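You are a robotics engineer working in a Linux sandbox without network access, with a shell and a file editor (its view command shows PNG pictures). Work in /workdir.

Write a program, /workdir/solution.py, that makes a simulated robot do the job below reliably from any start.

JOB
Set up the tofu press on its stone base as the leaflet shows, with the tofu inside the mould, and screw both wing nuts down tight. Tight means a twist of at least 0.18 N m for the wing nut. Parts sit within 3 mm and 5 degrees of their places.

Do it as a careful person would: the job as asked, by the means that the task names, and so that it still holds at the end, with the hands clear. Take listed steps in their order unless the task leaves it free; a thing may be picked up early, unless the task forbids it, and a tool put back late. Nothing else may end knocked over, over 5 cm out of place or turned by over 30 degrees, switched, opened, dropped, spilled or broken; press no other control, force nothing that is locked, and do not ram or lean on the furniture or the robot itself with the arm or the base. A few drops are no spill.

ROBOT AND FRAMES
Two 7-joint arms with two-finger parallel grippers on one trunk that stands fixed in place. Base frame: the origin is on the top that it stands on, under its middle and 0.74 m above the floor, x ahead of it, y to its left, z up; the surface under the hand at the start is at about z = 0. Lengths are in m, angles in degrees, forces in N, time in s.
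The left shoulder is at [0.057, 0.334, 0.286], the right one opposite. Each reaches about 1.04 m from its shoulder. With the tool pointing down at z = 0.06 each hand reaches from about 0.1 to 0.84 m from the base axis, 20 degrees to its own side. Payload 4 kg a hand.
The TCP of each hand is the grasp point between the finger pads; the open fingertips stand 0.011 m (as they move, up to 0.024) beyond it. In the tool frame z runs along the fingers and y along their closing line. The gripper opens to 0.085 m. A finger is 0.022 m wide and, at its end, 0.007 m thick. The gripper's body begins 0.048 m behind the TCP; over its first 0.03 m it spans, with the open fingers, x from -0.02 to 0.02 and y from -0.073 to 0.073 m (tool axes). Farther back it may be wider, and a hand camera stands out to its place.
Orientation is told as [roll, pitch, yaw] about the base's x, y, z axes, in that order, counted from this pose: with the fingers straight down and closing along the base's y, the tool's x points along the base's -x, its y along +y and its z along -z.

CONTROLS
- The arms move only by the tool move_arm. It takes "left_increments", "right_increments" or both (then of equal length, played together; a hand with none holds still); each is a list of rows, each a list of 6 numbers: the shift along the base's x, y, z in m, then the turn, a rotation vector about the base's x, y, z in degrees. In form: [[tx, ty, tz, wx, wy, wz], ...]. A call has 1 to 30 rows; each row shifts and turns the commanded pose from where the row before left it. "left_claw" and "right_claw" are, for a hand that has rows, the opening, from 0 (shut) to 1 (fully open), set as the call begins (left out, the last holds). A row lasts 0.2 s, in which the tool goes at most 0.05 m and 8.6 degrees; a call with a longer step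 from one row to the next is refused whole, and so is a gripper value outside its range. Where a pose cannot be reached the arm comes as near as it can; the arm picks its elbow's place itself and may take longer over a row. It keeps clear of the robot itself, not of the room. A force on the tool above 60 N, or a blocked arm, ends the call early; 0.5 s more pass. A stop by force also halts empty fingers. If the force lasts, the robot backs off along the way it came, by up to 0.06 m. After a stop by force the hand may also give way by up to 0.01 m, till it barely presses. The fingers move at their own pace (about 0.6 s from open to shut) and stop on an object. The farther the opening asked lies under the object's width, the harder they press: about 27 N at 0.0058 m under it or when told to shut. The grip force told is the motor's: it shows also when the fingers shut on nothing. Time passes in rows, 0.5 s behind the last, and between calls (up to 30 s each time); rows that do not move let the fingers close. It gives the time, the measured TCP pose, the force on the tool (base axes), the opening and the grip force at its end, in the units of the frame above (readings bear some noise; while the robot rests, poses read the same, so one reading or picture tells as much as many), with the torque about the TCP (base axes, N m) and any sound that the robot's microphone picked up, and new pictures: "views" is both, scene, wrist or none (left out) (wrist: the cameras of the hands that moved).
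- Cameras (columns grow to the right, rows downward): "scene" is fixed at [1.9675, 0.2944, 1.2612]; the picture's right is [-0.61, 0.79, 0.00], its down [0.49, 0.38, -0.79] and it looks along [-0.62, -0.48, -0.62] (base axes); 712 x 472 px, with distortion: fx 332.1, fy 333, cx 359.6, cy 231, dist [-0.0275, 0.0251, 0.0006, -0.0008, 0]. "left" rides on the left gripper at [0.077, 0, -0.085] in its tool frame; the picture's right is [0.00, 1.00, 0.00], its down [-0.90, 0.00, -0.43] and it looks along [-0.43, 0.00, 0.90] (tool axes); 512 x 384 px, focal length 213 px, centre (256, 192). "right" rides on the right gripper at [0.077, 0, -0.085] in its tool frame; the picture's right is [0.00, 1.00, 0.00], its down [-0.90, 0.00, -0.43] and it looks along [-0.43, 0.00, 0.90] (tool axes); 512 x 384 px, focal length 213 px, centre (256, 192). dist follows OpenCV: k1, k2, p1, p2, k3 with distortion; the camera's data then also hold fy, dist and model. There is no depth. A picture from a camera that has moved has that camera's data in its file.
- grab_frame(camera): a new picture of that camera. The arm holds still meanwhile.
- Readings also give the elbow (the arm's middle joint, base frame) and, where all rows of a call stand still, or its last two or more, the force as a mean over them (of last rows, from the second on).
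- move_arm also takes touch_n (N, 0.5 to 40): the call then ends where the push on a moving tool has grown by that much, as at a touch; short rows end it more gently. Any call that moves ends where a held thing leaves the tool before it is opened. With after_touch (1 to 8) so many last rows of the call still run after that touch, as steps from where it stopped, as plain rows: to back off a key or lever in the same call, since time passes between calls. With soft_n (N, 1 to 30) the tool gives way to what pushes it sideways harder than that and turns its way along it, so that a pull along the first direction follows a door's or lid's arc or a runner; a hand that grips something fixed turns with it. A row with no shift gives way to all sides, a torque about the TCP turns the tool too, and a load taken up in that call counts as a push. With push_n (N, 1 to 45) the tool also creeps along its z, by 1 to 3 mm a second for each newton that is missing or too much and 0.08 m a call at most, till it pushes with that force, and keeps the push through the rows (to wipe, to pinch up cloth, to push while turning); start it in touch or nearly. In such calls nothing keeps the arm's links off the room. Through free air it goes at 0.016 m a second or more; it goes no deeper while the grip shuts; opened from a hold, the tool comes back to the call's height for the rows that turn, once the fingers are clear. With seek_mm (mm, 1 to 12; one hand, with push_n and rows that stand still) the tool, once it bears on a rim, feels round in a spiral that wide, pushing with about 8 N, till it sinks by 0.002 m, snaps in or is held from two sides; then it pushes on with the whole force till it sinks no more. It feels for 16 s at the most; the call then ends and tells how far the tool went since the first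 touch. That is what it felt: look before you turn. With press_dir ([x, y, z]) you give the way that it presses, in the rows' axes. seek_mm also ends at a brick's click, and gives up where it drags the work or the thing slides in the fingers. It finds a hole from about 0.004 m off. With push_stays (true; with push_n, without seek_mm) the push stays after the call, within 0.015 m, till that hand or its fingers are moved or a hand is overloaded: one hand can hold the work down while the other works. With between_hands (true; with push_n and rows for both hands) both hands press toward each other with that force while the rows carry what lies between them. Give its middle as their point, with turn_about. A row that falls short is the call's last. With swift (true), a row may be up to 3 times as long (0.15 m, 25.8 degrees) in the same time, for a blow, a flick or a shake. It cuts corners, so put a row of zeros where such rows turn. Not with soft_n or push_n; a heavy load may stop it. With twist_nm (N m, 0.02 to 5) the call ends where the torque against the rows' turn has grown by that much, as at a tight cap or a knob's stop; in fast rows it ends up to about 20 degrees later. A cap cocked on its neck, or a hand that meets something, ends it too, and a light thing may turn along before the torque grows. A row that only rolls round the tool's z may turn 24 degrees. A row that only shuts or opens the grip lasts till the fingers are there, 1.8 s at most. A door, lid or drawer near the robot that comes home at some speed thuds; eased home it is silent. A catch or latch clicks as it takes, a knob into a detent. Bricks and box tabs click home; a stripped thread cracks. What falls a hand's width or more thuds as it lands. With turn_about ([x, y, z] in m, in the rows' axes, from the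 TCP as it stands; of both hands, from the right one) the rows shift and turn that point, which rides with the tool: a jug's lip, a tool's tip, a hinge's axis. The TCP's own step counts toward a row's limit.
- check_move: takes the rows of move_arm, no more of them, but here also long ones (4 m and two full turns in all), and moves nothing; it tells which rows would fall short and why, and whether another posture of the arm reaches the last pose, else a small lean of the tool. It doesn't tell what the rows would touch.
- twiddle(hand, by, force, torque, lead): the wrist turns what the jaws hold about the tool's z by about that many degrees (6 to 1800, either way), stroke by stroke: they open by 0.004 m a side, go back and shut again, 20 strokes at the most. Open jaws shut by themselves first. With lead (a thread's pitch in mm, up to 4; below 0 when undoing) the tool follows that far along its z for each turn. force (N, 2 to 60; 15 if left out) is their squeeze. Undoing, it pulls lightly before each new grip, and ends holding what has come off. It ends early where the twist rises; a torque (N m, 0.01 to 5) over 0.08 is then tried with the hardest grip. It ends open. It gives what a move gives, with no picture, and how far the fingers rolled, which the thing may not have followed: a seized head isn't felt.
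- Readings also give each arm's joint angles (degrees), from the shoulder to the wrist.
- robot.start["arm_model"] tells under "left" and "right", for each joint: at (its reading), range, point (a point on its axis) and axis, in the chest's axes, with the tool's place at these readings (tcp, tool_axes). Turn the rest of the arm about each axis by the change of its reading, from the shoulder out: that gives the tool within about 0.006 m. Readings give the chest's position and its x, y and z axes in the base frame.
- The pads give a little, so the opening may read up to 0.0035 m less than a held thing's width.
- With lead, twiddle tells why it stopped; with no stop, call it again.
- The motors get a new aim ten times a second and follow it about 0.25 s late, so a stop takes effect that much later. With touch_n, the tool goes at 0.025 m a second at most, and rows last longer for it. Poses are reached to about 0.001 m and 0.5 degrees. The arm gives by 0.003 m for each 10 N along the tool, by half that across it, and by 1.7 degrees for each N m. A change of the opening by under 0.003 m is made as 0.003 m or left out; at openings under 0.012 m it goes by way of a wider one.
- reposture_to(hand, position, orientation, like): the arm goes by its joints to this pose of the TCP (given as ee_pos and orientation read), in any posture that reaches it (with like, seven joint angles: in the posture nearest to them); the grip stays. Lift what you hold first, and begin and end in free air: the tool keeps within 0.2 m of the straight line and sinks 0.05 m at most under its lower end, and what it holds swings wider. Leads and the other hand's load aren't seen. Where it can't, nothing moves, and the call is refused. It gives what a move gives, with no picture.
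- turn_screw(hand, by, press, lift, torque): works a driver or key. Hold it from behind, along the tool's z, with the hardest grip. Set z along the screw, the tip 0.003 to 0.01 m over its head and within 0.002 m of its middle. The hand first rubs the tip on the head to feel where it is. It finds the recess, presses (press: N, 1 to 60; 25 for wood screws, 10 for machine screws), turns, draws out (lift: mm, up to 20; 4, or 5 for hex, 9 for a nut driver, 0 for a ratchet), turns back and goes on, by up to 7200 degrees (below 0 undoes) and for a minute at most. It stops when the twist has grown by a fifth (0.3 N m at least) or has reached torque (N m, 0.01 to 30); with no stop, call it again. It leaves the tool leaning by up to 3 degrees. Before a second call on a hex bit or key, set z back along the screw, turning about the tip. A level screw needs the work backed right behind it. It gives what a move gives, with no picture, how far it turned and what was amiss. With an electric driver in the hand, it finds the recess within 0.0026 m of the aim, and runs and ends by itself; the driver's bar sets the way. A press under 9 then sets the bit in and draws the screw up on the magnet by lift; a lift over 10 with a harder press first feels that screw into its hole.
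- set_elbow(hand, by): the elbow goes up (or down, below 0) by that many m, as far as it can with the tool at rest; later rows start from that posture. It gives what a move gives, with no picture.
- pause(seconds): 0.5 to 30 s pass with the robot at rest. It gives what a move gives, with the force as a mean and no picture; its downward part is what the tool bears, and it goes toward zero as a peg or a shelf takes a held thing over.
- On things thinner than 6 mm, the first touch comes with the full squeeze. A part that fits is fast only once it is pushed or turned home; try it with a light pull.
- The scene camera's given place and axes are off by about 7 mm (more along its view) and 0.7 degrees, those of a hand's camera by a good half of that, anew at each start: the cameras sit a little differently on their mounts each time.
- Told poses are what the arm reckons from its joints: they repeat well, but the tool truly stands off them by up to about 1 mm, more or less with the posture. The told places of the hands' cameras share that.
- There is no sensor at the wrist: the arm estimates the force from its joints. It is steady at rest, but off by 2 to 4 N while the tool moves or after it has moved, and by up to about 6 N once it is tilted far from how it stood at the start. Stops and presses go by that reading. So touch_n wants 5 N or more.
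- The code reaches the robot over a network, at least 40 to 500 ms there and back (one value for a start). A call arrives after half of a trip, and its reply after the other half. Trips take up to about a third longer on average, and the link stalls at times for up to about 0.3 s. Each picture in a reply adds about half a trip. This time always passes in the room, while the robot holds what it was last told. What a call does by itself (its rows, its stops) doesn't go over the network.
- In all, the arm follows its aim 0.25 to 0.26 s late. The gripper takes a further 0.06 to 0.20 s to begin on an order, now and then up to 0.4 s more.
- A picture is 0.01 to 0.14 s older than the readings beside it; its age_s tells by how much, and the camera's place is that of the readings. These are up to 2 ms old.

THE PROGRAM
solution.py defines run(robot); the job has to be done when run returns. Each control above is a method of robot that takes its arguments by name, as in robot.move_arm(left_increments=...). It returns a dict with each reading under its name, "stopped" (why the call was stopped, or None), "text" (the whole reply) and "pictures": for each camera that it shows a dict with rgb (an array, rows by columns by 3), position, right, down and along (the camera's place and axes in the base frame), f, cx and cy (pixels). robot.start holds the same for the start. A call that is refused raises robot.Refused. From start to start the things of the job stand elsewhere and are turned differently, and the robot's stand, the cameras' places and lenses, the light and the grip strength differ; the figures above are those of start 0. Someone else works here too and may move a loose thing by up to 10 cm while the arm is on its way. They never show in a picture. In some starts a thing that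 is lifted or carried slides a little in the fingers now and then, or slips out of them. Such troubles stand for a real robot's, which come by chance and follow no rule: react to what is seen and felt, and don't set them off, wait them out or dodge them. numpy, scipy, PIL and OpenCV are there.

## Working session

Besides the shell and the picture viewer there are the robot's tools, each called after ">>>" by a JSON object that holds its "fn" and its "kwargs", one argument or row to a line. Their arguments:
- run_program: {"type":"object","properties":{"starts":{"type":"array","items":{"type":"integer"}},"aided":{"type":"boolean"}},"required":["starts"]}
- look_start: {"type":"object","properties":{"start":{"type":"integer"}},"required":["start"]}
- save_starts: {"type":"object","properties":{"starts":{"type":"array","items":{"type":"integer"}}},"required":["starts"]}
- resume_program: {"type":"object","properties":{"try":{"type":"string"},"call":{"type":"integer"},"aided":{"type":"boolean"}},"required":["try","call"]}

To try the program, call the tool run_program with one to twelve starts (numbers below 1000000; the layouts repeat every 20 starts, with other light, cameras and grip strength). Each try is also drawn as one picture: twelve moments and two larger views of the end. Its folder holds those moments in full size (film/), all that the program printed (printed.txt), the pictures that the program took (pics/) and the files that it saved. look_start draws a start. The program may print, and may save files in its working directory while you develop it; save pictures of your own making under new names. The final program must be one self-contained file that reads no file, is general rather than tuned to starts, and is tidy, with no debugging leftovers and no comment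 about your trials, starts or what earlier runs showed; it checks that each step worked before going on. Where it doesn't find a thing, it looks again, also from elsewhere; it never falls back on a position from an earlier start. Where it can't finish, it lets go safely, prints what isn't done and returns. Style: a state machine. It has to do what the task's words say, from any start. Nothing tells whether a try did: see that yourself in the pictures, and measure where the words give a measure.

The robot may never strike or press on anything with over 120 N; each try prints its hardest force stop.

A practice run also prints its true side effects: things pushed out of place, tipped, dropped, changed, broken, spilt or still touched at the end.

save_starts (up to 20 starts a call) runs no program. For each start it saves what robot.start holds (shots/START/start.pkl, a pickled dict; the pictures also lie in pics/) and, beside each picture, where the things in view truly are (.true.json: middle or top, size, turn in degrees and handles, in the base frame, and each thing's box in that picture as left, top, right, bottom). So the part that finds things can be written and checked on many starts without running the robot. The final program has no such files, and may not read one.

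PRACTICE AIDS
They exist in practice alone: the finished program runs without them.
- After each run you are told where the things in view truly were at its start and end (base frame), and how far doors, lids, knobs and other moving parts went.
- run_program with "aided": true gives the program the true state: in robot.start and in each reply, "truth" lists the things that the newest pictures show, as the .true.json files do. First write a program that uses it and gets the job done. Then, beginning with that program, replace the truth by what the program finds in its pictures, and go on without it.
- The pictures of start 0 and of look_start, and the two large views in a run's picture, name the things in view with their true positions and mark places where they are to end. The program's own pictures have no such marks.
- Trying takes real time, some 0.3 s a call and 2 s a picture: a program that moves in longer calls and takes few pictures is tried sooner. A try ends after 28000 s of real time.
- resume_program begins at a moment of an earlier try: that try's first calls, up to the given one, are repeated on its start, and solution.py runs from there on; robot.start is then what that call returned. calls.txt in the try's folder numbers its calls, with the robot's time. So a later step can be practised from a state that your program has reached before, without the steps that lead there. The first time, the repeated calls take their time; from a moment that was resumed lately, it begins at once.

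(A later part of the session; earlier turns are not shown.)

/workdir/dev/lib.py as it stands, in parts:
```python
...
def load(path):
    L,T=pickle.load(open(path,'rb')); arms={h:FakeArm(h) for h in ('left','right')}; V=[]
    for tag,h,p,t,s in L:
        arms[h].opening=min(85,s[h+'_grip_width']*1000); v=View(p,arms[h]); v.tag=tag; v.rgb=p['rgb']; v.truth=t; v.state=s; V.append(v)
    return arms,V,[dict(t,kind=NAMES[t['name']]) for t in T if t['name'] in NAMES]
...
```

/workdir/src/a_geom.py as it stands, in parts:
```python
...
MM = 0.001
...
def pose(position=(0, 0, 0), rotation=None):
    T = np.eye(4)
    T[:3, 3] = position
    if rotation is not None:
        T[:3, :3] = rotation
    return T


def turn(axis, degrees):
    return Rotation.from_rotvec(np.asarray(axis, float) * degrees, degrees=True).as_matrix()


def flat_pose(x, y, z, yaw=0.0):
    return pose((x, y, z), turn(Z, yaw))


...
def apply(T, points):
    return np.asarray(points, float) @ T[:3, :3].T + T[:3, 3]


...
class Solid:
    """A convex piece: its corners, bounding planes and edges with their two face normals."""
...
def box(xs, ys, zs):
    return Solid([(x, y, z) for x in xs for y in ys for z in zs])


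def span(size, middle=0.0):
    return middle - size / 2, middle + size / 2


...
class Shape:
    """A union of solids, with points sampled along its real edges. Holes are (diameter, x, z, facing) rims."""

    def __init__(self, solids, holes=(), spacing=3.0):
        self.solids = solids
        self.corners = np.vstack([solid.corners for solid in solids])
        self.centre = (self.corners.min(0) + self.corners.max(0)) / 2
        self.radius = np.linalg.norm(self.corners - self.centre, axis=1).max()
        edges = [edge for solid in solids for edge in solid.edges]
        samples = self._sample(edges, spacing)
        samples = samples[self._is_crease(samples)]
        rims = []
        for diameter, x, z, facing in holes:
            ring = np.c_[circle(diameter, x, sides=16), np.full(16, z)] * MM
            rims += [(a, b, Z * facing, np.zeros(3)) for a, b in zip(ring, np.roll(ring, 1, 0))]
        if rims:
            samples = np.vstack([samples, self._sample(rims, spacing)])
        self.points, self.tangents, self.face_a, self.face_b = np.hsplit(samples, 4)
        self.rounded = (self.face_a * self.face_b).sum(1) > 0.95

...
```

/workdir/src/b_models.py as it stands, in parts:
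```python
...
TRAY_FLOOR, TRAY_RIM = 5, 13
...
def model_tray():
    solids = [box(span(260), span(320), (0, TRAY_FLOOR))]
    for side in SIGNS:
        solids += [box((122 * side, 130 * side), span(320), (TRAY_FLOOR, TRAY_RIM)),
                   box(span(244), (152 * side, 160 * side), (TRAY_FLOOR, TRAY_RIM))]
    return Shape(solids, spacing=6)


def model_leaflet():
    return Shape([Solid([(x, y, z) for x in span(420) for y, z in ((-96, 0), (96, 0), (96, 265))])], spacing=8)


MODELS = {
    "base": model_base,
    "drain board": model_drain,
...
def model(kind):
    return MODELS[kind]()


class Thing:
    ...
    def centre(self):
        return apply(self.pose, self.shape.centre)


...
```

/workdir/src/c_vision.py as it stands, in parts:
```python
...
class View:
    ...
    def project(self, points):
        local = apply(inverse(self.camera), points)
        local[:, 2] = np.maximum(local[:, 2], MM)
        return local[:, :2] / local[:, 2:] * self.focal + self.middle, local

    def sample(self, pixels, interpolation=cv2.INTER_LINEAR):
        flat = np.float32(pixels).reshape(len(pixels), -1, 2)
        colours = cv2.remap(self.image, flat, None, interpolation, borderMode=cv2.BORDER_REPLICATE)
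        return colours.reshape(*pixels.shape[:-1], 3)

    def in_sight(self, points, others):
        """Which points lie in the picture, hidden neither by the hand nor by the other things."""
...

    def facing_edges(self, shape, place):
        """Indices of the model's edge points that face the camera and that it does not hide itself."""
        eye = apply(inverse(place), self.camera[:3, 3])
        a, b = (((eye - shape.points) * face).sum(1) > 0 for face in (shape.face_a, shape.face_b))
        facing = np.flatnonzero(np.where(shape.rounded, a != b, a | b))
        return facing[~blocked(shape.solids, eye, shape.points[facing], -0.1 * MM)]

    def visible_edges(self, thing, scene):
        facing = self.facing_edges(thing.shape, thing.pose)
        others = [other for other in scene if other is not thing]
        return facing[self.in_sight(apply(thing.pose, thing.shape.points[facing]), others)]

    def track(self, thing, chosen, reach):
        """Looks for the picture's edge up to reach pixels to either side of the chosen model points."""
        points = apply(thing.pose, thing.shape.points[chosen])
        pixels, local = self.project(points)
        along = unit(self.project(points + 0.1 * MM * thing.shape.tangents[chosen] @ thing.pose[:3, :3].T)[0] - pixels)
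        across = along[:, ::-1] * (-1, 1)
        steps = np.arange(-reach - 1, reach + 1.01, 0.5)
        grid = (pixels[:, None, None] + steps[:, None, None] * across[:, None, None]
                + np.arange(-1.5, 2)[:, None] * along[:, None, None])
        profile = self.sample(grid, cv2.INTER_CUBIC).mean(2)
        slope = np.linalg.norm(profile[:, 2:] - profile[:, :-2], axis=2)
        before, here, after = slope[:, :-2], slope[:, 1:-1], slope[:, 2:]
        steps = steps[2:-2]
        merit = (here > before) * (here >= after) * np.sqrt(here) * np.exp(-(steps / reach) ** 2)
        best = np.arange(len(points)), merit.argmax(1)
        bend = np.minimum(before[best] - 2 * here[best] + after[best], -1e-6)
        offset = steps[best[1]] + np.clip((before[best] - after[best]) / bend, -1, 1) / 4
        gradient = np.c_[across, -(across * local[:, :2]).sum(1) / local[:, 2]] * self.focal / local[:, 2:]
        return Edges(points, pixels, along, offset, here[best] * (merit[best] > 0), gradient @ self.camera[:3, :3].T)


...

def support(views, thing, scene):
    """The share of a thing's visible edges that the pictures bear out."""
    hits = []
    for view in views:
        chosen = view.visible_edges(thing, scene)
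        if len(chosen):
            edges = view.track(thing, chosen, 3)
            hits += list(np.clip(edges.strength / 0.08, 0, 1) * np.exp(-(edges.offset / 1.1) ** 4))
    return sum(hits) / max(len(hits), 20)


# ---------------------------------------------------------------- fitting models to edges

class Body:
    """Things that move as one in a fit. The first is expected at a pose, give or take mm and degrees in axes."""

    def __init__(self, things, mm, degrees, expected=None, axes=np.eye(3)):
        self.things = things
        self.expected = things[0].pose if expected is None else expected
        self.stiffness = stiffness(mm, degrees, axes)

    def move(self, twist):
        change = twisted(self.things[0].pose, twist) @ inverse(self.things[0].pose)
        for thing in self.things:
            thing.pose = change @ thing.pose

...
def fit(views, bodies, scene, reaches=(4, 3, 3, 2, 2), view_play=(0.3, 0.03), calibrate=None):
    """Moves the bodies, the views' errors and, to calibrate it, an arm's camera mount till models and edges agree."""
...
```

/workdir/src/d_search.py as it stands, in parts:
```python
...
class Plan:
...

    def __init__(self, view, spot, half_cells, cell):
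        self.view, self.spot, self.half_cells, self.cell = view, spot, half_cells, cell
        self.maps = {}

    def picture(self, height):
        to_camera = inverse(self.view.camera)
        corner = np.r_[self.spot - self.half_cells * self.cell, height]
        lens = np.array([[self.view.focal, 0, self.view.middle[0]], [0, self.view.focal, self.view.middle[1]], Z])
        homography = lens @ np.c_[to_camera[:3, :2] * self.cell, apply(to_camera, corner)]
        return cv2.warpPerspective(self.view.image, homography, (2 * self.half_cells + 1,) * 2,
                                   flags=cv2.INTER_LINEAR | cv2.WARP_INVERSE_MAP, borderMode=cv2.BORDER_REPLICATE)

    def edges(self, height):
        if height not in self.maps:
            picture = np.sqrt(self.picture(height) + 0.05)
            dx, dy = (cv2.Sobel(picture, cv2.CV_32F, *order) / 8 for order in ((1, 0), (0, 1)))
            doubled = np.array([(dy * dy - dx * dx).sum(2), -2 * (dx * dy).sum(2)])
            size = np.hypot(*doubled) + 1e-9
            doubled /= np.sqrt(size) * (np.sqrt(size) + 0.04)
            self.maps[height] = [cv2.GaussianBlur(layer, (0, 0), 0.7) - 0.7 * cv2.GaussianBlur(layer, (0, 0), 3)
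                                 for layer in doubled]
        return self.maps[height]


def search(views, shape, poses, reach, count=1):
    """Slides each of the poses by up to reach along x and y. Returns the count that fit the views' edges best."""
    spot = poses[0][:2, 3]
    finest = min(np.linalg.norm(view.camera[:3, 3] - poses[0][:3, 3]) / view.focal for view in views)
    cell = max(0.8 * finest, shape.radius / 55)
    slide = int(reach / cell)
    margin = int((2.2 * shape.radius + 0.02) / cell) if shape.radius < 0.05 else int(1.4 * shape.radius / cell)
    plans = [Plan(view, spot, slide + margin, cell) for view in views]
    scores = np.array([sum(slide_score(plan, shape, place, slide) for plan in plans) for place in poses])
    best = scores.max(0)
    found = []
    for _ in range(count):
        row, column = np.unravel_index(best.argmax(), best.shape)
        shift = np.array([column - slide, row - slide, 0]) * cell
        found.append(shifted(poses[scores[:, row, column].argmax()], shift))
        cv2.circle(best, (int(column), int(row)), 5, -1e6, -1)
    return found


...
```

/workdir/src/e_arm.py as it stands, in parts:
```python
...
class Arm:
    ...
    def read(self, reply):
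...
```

View /workdir/v/a.png

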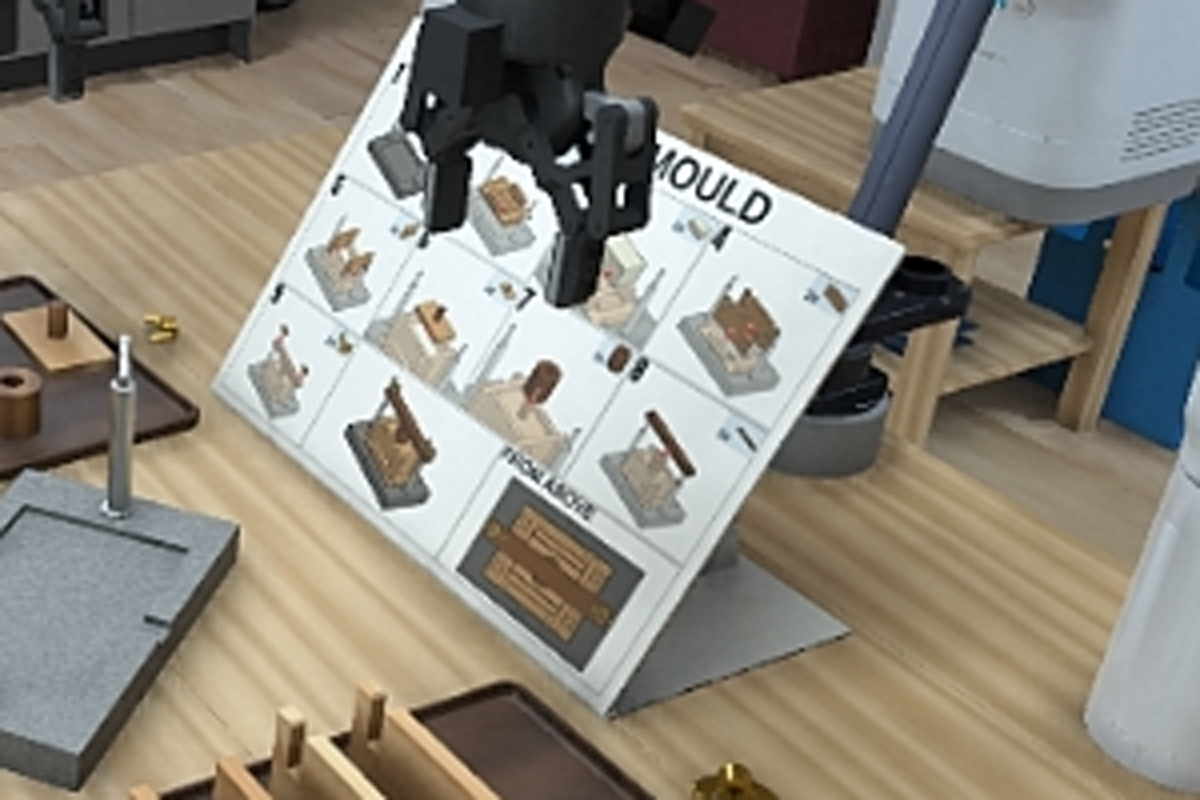

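```bash
cd /workdir && python - <<'E'
s=open('src/b_models.py').read()
i=s.index('def model_leaflet'); j=s.index('MODELS =')
s=s[:i]+'''def model_leaflet():
    profile = ((-97, 0), (-91, 0), (58, 265), (52, 265))
    return Shape([Solid([(x, y, z) for x in span(420) for y, z in profile])], spacing=8)


'''+s[j:]
open('src/b_models.py','w').write(s)
s=open('src/a_geom.py').read()
s=s.replace('''        edges = [edge for solid''','''        self.core = np.vstack([solid.centre + share * (solid.corners[::1 + len(solid.corners) // 16] - solid.centre)
                               for solid in solids for share in (0.4, 0.7)])
        edges = [edge for solid''')
open('src/a_geom.py','w').write(s)
E
cd dev && cat > t4.py <<'E'
from lib import *
res=pickle.load(open('t1.pkl','rb'))
def colour(views,th,scene):
    c=[]
    for v in views:
        P=apply(th.pose,th.shape.core); P=P[v.in_sight(P,[o for o in scene if o is not th])]
        if len(P): c.append(v.sample(v.project(P)[0])/v.arm.grey)
    if not c: return np.zeros(3)
    r,g,b=np.vstack(c).T+0.01
    return np.array([np.median(np.log(r/g)),np.median(np.log(g/b)),np.median(g)])
ST={}
for path in sorted(glob.glob('/workdir/runs/010_*/log.pkl')):
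    arms,V,T=load(path); k=path.split('/')[-2]
    for h,arm in arms.items():
        if (k,h)==('010_start28','left'): continue
        arm.mount=res[k,h][0]; arm.outline_margin=2*MM; s=1 if h=='left' else -1
        S=[v for v in V if v.arm is arm and v.tag=='survey']; C=[v for v in V if v.arm is arm and v.tag=='cal']
        base=Thing('base',res[k,h][1]); scene=[base]
        arm.grey=np.median(np.vstack([v.sample(v.project(apply(base.pose,base.shape.core[:16]))[0]) for v in C]),0)
        kinds=[('leaflet',1),('tray',1)]+([('crossbar',1),('long board',2),('short board',2)] if s>0 else [('drain board',1),('tofu',1),('pressing board',1),('block',1)])+[('wing nut',1)]
        for kind,n in kinds:
            sh=model(kind); t0=time.time(); step=max(2,np.degrees(0.004/sh.radius))
            spot=(.46,.29*s); reach=.24; z=.003; yaws=np.arange(0,180,step); R=[np.eye(3)]
            if kind=='leaflet': spot=(.2,0); reach=.15; z=0; yaws=np.arange(70,110,2)
            if kind=='tray': z=0
            if kind=='crossbar': z=.013
            if kind=='block': yaws=[0]
            P=[flat_pose(*spot,z,y) for y in yaws]
            if kind=='wing nut': P=[flat_pose(*spot,z,y)@pose((0,.011,.009),turn(X,90)) for y in range(0,360,15)]+[flat_pose(*spot,z,y) for y in range(0,180,15)]
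            cand=search(S,sh,P,reach,6); t1=time.time(); out=[]
            for c in cand:
                th=Thing(kind,c); fit(S,[Body([th],(5,5,2),(.3,.3,5))],scene+[th],view_play=(.05,.005))
                tr=[t for t in T if t['kind']==kind]; d=min(np.linalg.norm(th.centre[:2]-t['centre'][:2]) for t in tr)
                if kind=='leaflet': d=np.linalg.norm(th.pose[:2,3]-tr[0]['centre'][:2])
                out.append((d<.006,support(S,th,scene),colour(S,th,scene),th,d))
            good=[o for o in out if o[0]]
            ST.setdefault(kind,[]).append((k,h,[i for i,o in enumerate(out) if o[0]],out,t1-t0))
            added=[]
            for o in good:
                if all(np.linalg.norm(o[3].centre-a.centre)>.02 for a in added): added.append(o[3])
            scene+=added
for kind,L in ST.items():
    print('==',kind,'ranks',[l[2] for l in L],'t',round(np.mean([l[4] for l in L]),2))
    g=np.array([[o[1],*o[2],o[4]*1000] for l in L for o in l[3] if o[0]]); f=np.array([[o[1],*o[2],o[4]*1000] for l in L for o in l[3] if not o[0]])
    print(' true min',g.min(0),'max',g.max(0)); print(' false top',*f[np.argsort(-f[:,0])[:4]])
E
python t4.py
```

```text
== leaflet ranks [[0], [0], [0], [0], [0], [0], [0], [0], [0], [0], [], [0], [0], [0], [0], [0], [0], [1], [0], [0], [0], [0], [0]] t 0.18
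 true min [0.52 0.01 0.   1.11 0.59] max [1.   0.15 0.2  1.43 5.  ]
 false top [ 0.83  0.03  0.01  1.29 25.98] [ 0.8   0.05  0.1   1.03 26.5 ] [ 0.77  0.04  0.04  1.23 26.44] [ 0.76  0.11  0.07  1.22 79.99]
== tray ranks [[0], [0], [], [0], [0], [0], [0], [0], [0], [0], [0], [0], [0], [0], [0], [], [0], [0], [], [], [0], [], [0]] t 0.42
 true min [0.48 0.2  0.14 0.44 0.48] max [0.86 0.25 0.22 0.55 3.65]
 false top [0.8  0.2  0.17 0.67 8.84] [0.8  0.2  0.19 0.63 9.56] [0.78 0.21 0.17 0.59 8.81] [0.76 0.2  0.19 0.57 7.98]
== crossbar ranks [[0], [0, 5], [0], [0], [0], [0], [0], [0], [0], [0], [0]] t 0.62
 true min [0.69 0.32 0.28 0.77 0.42] max [0.93 0.35 0.37 0.9  5.84]
 false top [0.86 0.33 0.3  0.88 9.37] [0.85 0.33 0.35 0.84 9.67] [ 0.85  0.33  0.3   0.87 10.24] [0.84 0.32 0.35 0.86 9.73]
== long board ranks [[0, 1], [0, 1], [0, 1], [0, 1], [0, 1], [0, 1], [0, 1], [0, 1], [0, 1], [0, 1], [0, 1]] t 0.74
 true min [0.72 0.2  0.25 0.8  0.42] max [0.89 0.29 0.38 1.41 2.29]
 false top [ 0.8   0.23  0.29  0.86 12.46] [ 0.77  0.23  0.28  1.13 12.6 ] [ 0.75  0.24  0.3   1.04 24.62] [ 0.72  0.25  0.29  0.82 13.23]
== short board ranks [[], [4], [0, 4], [], [], [], [0, 4], [], [4, 5], [], []] t 0.53
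 true min [0.79 0.38 0.44 0.45 0.66] max [0.91 0.43 0.51 0.49 3.16]
 false top [  0.9    0.18   0.24   0.96 101.26] [  0.88   0.33   0.4    0.61 101.98] [  0.86   0.25   0.26   0.69 101.92] [ 0.84  0.    0.    0.   99.93]
== wing nut ranks [[0], [0], [0], [0], [0], [], [0], [0], [0, 4], [0], [0], [0], [0], [0], [], [0], [0], [0], [0], [3], [], [0], [0]] t 0.5
 true min [0.47 0.1  0.13 0.61 0.16] max [0.89 0.29 0.93 1.51 5.38]
 false top [  1.     0.     0.     0.   161.25] [  0.96   0.18   0.1    1.01 188.64] [  0.96   0.     0.     0.   196.95] [ 0.96  0.    0.    0.   83.63]
== drain board ranks [[0], [0], [0], [0], [0], [0], [0], [0], [0], [0], [0], [0]] t 0.93
 true min [0.79 0.21 0.27 1.19 0.47] max [0.85 0.24 0.3  1.35 2.41]
 false top [ 0.68  0.23  0.28  1.22 12.03] [ 0.68  0.23  0.28  1.18 16.01] [ 0.67  0.22  0.28  1.16 12.65] [ 0.66  0.24  0.27  1.25 12.14]
== tofu ranks [[0], [0], [0], [0], [0], [0], [0], [0], [0], [0], [0], [0]] t 0.47
 true min [ 0.83 -0.    0.    1.6   0.55] max [0.99 0.03 0.06 1.77 2.55]
 false top [ 0.8  -0.01  0.03  1.64 11.62] [ 0.79  0.21  0.3   1.2  82.06] [ 0.78  0.23  0.3   1.2  81.13] [ 0.78  0.22  0.3   1.19 95.27]
== pressing board ranks [[0], [0], [0], [0], [0], [0], [0], [0], [0], [0], [0], [0]] t 0.53
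 true min [0.79 0.31 0.33 0.51 0.08] max [0.92 0.39 0.44 0.87 2.18]
 false top [ 0.93  0.    0.    0.   87.3 ] [ 0.91  0.    0.    0.   87.7 ] [ 0.91  0.    0.    0.   87.89] [ 0.9   0.14  0.09  0.48 89.46]
== block ranks [[0], [0], [0], [0], [0], [0], [0], [0], [0], [0], [0], [0]] t 0.04
 true min [0.88 0.27 0.2  0.5  0.16] max [0.98 0.38 0.41 0.82 2.79]
 false top [ 0.98  0.    0.    0.   92.87] [ 0.97  0.    0.    0.   93.8 ] [ 0.93  0.    0.    0.   93.33] [ 0.93  0.    0.    0.   95.39]
```

```bash
cd /workdir && python - <<'E'
s=open('src/a_geom.py').read()
s=s.replace('''    """A union of solids, with points sampled along its real edges. Holes are (diameter, x, z, facing) rims."""

    def __init__(self, solids, holes=(), spacing=3.0):''','''    """A union of solids, with points along its real edges (or an outline's). Holes are (diameter, x, z, facing)."""

    def __init__(self, solids, holes=(), spacing=3.0, outline=None):''')
s=s.replace('''        edges = [edge for solid in solids for edge in solid.edges]
''','''        edges = outline.edges if outline else [edge for solid in solids for edge in solid.edges]
''')
open('src/a_geom.py','w').write(s)
s=open('src/b_models.py').read()
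s=s.replace("    return Shape(solids, spacing=6)\n\n\ndef model_leaflet","    return Shape(solids, spacing=6, outline=box(span(260), span(320), (0, TRAY_RIM)))\n\n\ndef model_leaflet")
open('src/b_models.py','w').write(s)
s=open('src/c_vision.py').read()
s=s.replace('''        profile = self.sample(grid, cv2.INTER_CUBIC).mean(2)
''','''        patch = self.sample(grid, cv2.INTER_CUBIC)
        profile = patch.mean(2)
''')
s=s.replace('''        merit = (here > before) * (here >= after) * np.sqrt(here) * np.exp(-(steps / reach) ** 2)
''','''        lengthwise = np.linalg.norm(patch[:, 2:-2, -1] - patch[:, 2:-2, 0], axis=2) / 3
        strength = (here > before) * (here >= after) * np.maximum(here - 1.5 * lengthwise, 0)
        merit = np.sqrt(strength) * np.exp(-(steps / reach) ** 2)
''')
s=s.replace("here[best] * (merit[best] > 0)","strength[best]")
i=s.index('def support'); j=s.index('# ---------------------------------------------------------------- fitting')
s=s[:i]+'''def support(views, thing, scene):
    """The share of a thing's visible edges that the pictures bear out. It is low if little of it can be seen."""
    hits, facing = [], 0
    for view in views:
        facing += len(view.facing_edges(thing.shape, thing.pose))
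        chosen = view.visible_edges(thing, scene)
        if len(chosen):
            edges = view.track(thing, chosen, 3)
            hits += list(np.clip(edges.strength / 0.08, 0, 1) * np.exp(-edges.offset ** 4))
    return sum(hits) / max(len(hits), 0.5 * facing / len(views))


def tint(views, thing, scene):
    """A thing's redness, yellowness and brightness at points all over it, against the grey of the stone."""
    colours = [np.zeros((0, 3))]
    for view in views:
        points = apply(thing.pose, thing.shape.core)
        points = points[view.in_sight(points, [other for other in scene if other is not thing])]
        if len(points):
            colours.append(view.sample(view.project(points)[0]) / view.arm.grey)
    red, green, blue = np.vstack(colours).T + 0.01
    return np.log(red / green), np.log(green / blue), green


'''+s[j:]
s=s.replace('''    def facing_edges(self''','''    def unexplained(self, things):
        """A picture that is 0 where the hand or one of the things shows, and 1 elsewhere."""
        mask = np.pad(np.ones(np.array(self.image.shape[:2]) - 2, np.float32), 1)
        solids = [(solid, self.hand) for solid in self.hand_shape.solids[2:]]
        for solid, place in solids + [(solid, thing.pose) for thing in things for solid in thing.shape.solids]:
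            pixels, local = self.project(apply(place, solid.corners))
            if local[:, 2].max() > 0.02:
                cv2.fillConvexPoly(mask, cv2.convexHull(np.int32(pixels.clip(-9000, 9000))), 0)
        return cv2.erode(mask, np.ones((4, 4)))

    def facing_edges(self''')
open('src/c_vision.py','w').write(s)
s=open('src/d_search.py').read()
s=s.replace('''    def __init__(self, view, spot, half_cells, cell):
        self.view, self.spot, self.half_cells, self.cell = view, spot, half_cells, cell
''','''    def __init__(self, view, spot, half_cells, cell, known):
        self.view, self.spot, self.half_cells, self.cell = view, spot, half_cells, cell
        self.image = np.dstack([np.sqrt(view.image + 0.05), view.unexplained(known)])
''')
s=s.replace("self.view.image, homography","self.image, homography")
s=s.replace('''            picture = np.sqrt(self.picture(height) + 0.05)
            dx, dy = (cv2.Sobel(picture, cv2.CV_32F, *order) / 8 for order in ((1, 0), (0, 1)))''','''            picture = self.picture(height)
            dx, dy = (cv2.Sobel(picture, cv2.CV_32F, *order)[..., :3] / 8 for order in ((1, 0), (0, 1)))''')
s=s.replace("doubled /= np.sqrt(size) * (np.sqrt(size) + 0.04)","doubled *= picture[..., 3] / (np.sqrt(size) * (np.sqrt(size) + 0.06))")
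s=s.replace("def search(views, shape, poses, reach, count=1):","def search(views, shape, poses, reach, count=1, known=()):")
s=s.replace("slide + margin, cell)","slide + margin, cell, known)")
s=s.replace("(int(column), int(row)), 5,","(int(column), int(row)), int(0.016 / cell),")
open('src/d_search.py','w').write(s)
s=open('dev/t4.py').read()
s=s.replace("search(S,sh,P,reach,6)","search(S,sh,P,reach,6,[x for x in scene if x.kind!='tray'])")
i=s.index('def colour'); j=s.index('ST={}')
s=s[:i]+'''def colour(views,th,scene):
    a,b,g=tint(views,th,scene)
    if not len(a): return np.zeros(4)
    return np.array([np.median(a),np.median(b),np.median(g),np.mean(b-1.5*a>0.3)])
'''+s[j:]
s=s.replace("    g=np.array","    print('  miss',[l[:2] for l in L if not l[2] or l[2][0]])\n    g=np.array")
open('dev/t4.py','w').write(s)
E
cd dev && python t4.py | sed 's/010_start//g'
```

```text
== leaflet ranks [[0], [0], [0], [0], [0], [0], [0], [0], [0], [0], [1], [0, 1], [0], [0], [0], [0], [0], [1, 5], [0, 1], [0], [0], [0], [0]] t 0.22
  miss [('28', 'right'), ('35', 'left')]
 true min [0.54 0.   0.   0.99 0.   0.57] max [1.   0.18 0.2  1.43 0.   5.61]
 false top [ 0.79  0.03  0.01  1.3   0.   26.17] [ 0.73  0.02  0.03  1.25  0.   24.4 ] [  0.72   0.19   0.26   1.04   0.   139.86] [ 0.7   0.04  0.04  1.23  0.   26.45]
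== tray ranks [[0], [0], [0], [0], [0], [0], [0], [0], [0], [0], [0], [0], [0], [0], [0], [0], [0], [0], [0], [0], [0], [0], [0]] t 0.42
  miss []
 true min [0.8  0.2  0.13 0.42 0.   0.29] max [0.94 0.26 0.22 0.55 0.01 2.2 ]
 false top [0.84 0.19 0.12 0.59 0.   7.48] [0.77 0.2  0.16 0.55 0.   7.91] [ 0.72  0.19  0.16  0.65  0.   30.94] [ 0.72  0.2   0.21  0.73  0.   18.4 ]
== crossbar ranks [[0], [0], [0], [0], [0], [0], [0], [0], [0], [0], [0]] t 0.69
  miss []
 true min [0.76 0.32 0.28 0.77 0.   0.41] max [0.89 0.35 0.37 0.9  0.   1.36]
 false top [ 0.74  0.33  0.31  0.89  0.   17.76] [ 0.72  0.32  0.35  0.87  0.   19.78] [ 0.71  0.33  0.35  0.81  0.   18.41] [ 0.69  0.33  0.34  0.87  0.   17.14]
== long board ranks [[0, 1], [0, 1], [0, 1], [0, 1], [0, 1], [0, 1], [0, 1], [0, 1], [0, 1], [0, 1], [0, 1]] t 0.83
  miss []
 true min [0.57 0.2  0.25 0.8  0.   0.17] max [0.81 0.29 0.38 1.4  0.   2.28]
 false top [ 0.68  0.23  0.28  1.06  0.   21.24] [ 0.66  0.24  0.3   1.02  0.   24.33] [ 0.57  0.24  0.27  1.34  0.   26.15] [ 0.56  0.23  0.29  1.13  0.   43.27]
== short board ranks [[0, 1], [0, 1], [0, 1], [0, 1], [0, 1], [0, 1], [0, 1], [5], [0, 1], [0, 1], [0, 2]] t 0.6
  miss [('33', 'left')]
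 true min [0.59 0.38 0.44 0.37 0.   0.21] max [0.79 0.45 0.55 0.49 0.   3.21]
 false top [  0.56   0.21   0.25   0.66   0.   225.03] [  0.55   0.23   0.22   0.58   0.   228.16] [  0.52   0.21   0.25   0.68   0.   222.89] [ 0.52  0.28  0.3   0.56  0.   13.1 ]
== wing nut ranks [[0], [0], [0], [0], [0], [2], [0], [0], [0], [0], [0], [0], [0], [0], [1], [0], [0], [0], [0], [], [], [0], [0]] t 0.59
  miss [('24', 'right'), ('32', 'right'), ('37', 'left'), ('37', 'right')]
 true min [0.46 0.1  0.31 0.61 0.28 0.08] max [0.72 0.29 0.94 1.51 0.93 3.73]
 false top [  0.4    0.31  -0.18   0.95   0.03 361.21] [ 0.4   0.12  0.19  0.83  0.12 12.34] [ 0.37  0.25  0.14  0.46  0.   95.8 ] [  0.37   0.26   0.16   0.39   0.   126.92]
== drain board ranks [[0], [0], [0], [0], [0], [0], [0], [0], [0], [0], [0], [0]] t 1.06
  miss []
 true min [0.67 0.21 0.27 1.19 0.   0.39] max [0.78 0.24 0.3  1.35 0.   2.42]
 false top [ 0.56  0.23  0.27  1.22  0.   14.47] [ 0.55  0.23  0.28  1.18  0.   15.91] [ 0.55  0.21  0.28  1.15  0.   12.82] [ 0.54  0.23  0.28  1.16  0.   15.27]
== tofu ranks [[0], [0], [0], [0], [0], [0], [0], [0], [0], [0], [0], [0]] t 0.52
  miss []
 true min [ 0.77 -0.    0.    1.6   0.    0.56] max [0.95 0.03 0.06 1.77 0.   2.52]
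 false top [ 0.73  0.21  0.3   1.2   0.   82.06] [ 0.68  0.23  0.28  1.23  0.   82.68] [ 0.67  0.22  0.3   1.19  0.   95.34] [ 0.66  0.22  0.29  1.27  0.   81.81]
== pressing board ranks [[0], [0], [0], [0], [0], [0], [0], [0], [0], [0], [0], [0]] t 0.58
  miss []
 true min [0.74 0.31 0.33 0.51 0.   0.01] max [0.89 0.39 0.44 0.87 0.   2.17]
 false top [ 0.54  0.24  0.32  1.12  0.   19.99] [ 0.53  0.27  0.33  1.1   0.   22.31] [ 0.52  0.26  0.32  0.98  0.   20.53] [ 0.52  0.25  0.33  1.04  0.   21.01]
== block ranks [[0], [0], [0], [0], [0], [0], [0], [0], [0], [0], [0], [0]] t 0.06
  miss []
 true min [0.78 0.27 0.19 0.5  0.   0.08] max [0.97 0.38 0.41 0.82 0.04 2.78]
 false top [  0.36   0.2    0.45   0.88   0.37 195.38] [ 0.35  0.31  0.24  0.74  0.   13.06] [ 0.33  0.33  0.26  0.67  0.   14.48] [ 0.32  0.31  0.27  0.68  0.   13.86]
```

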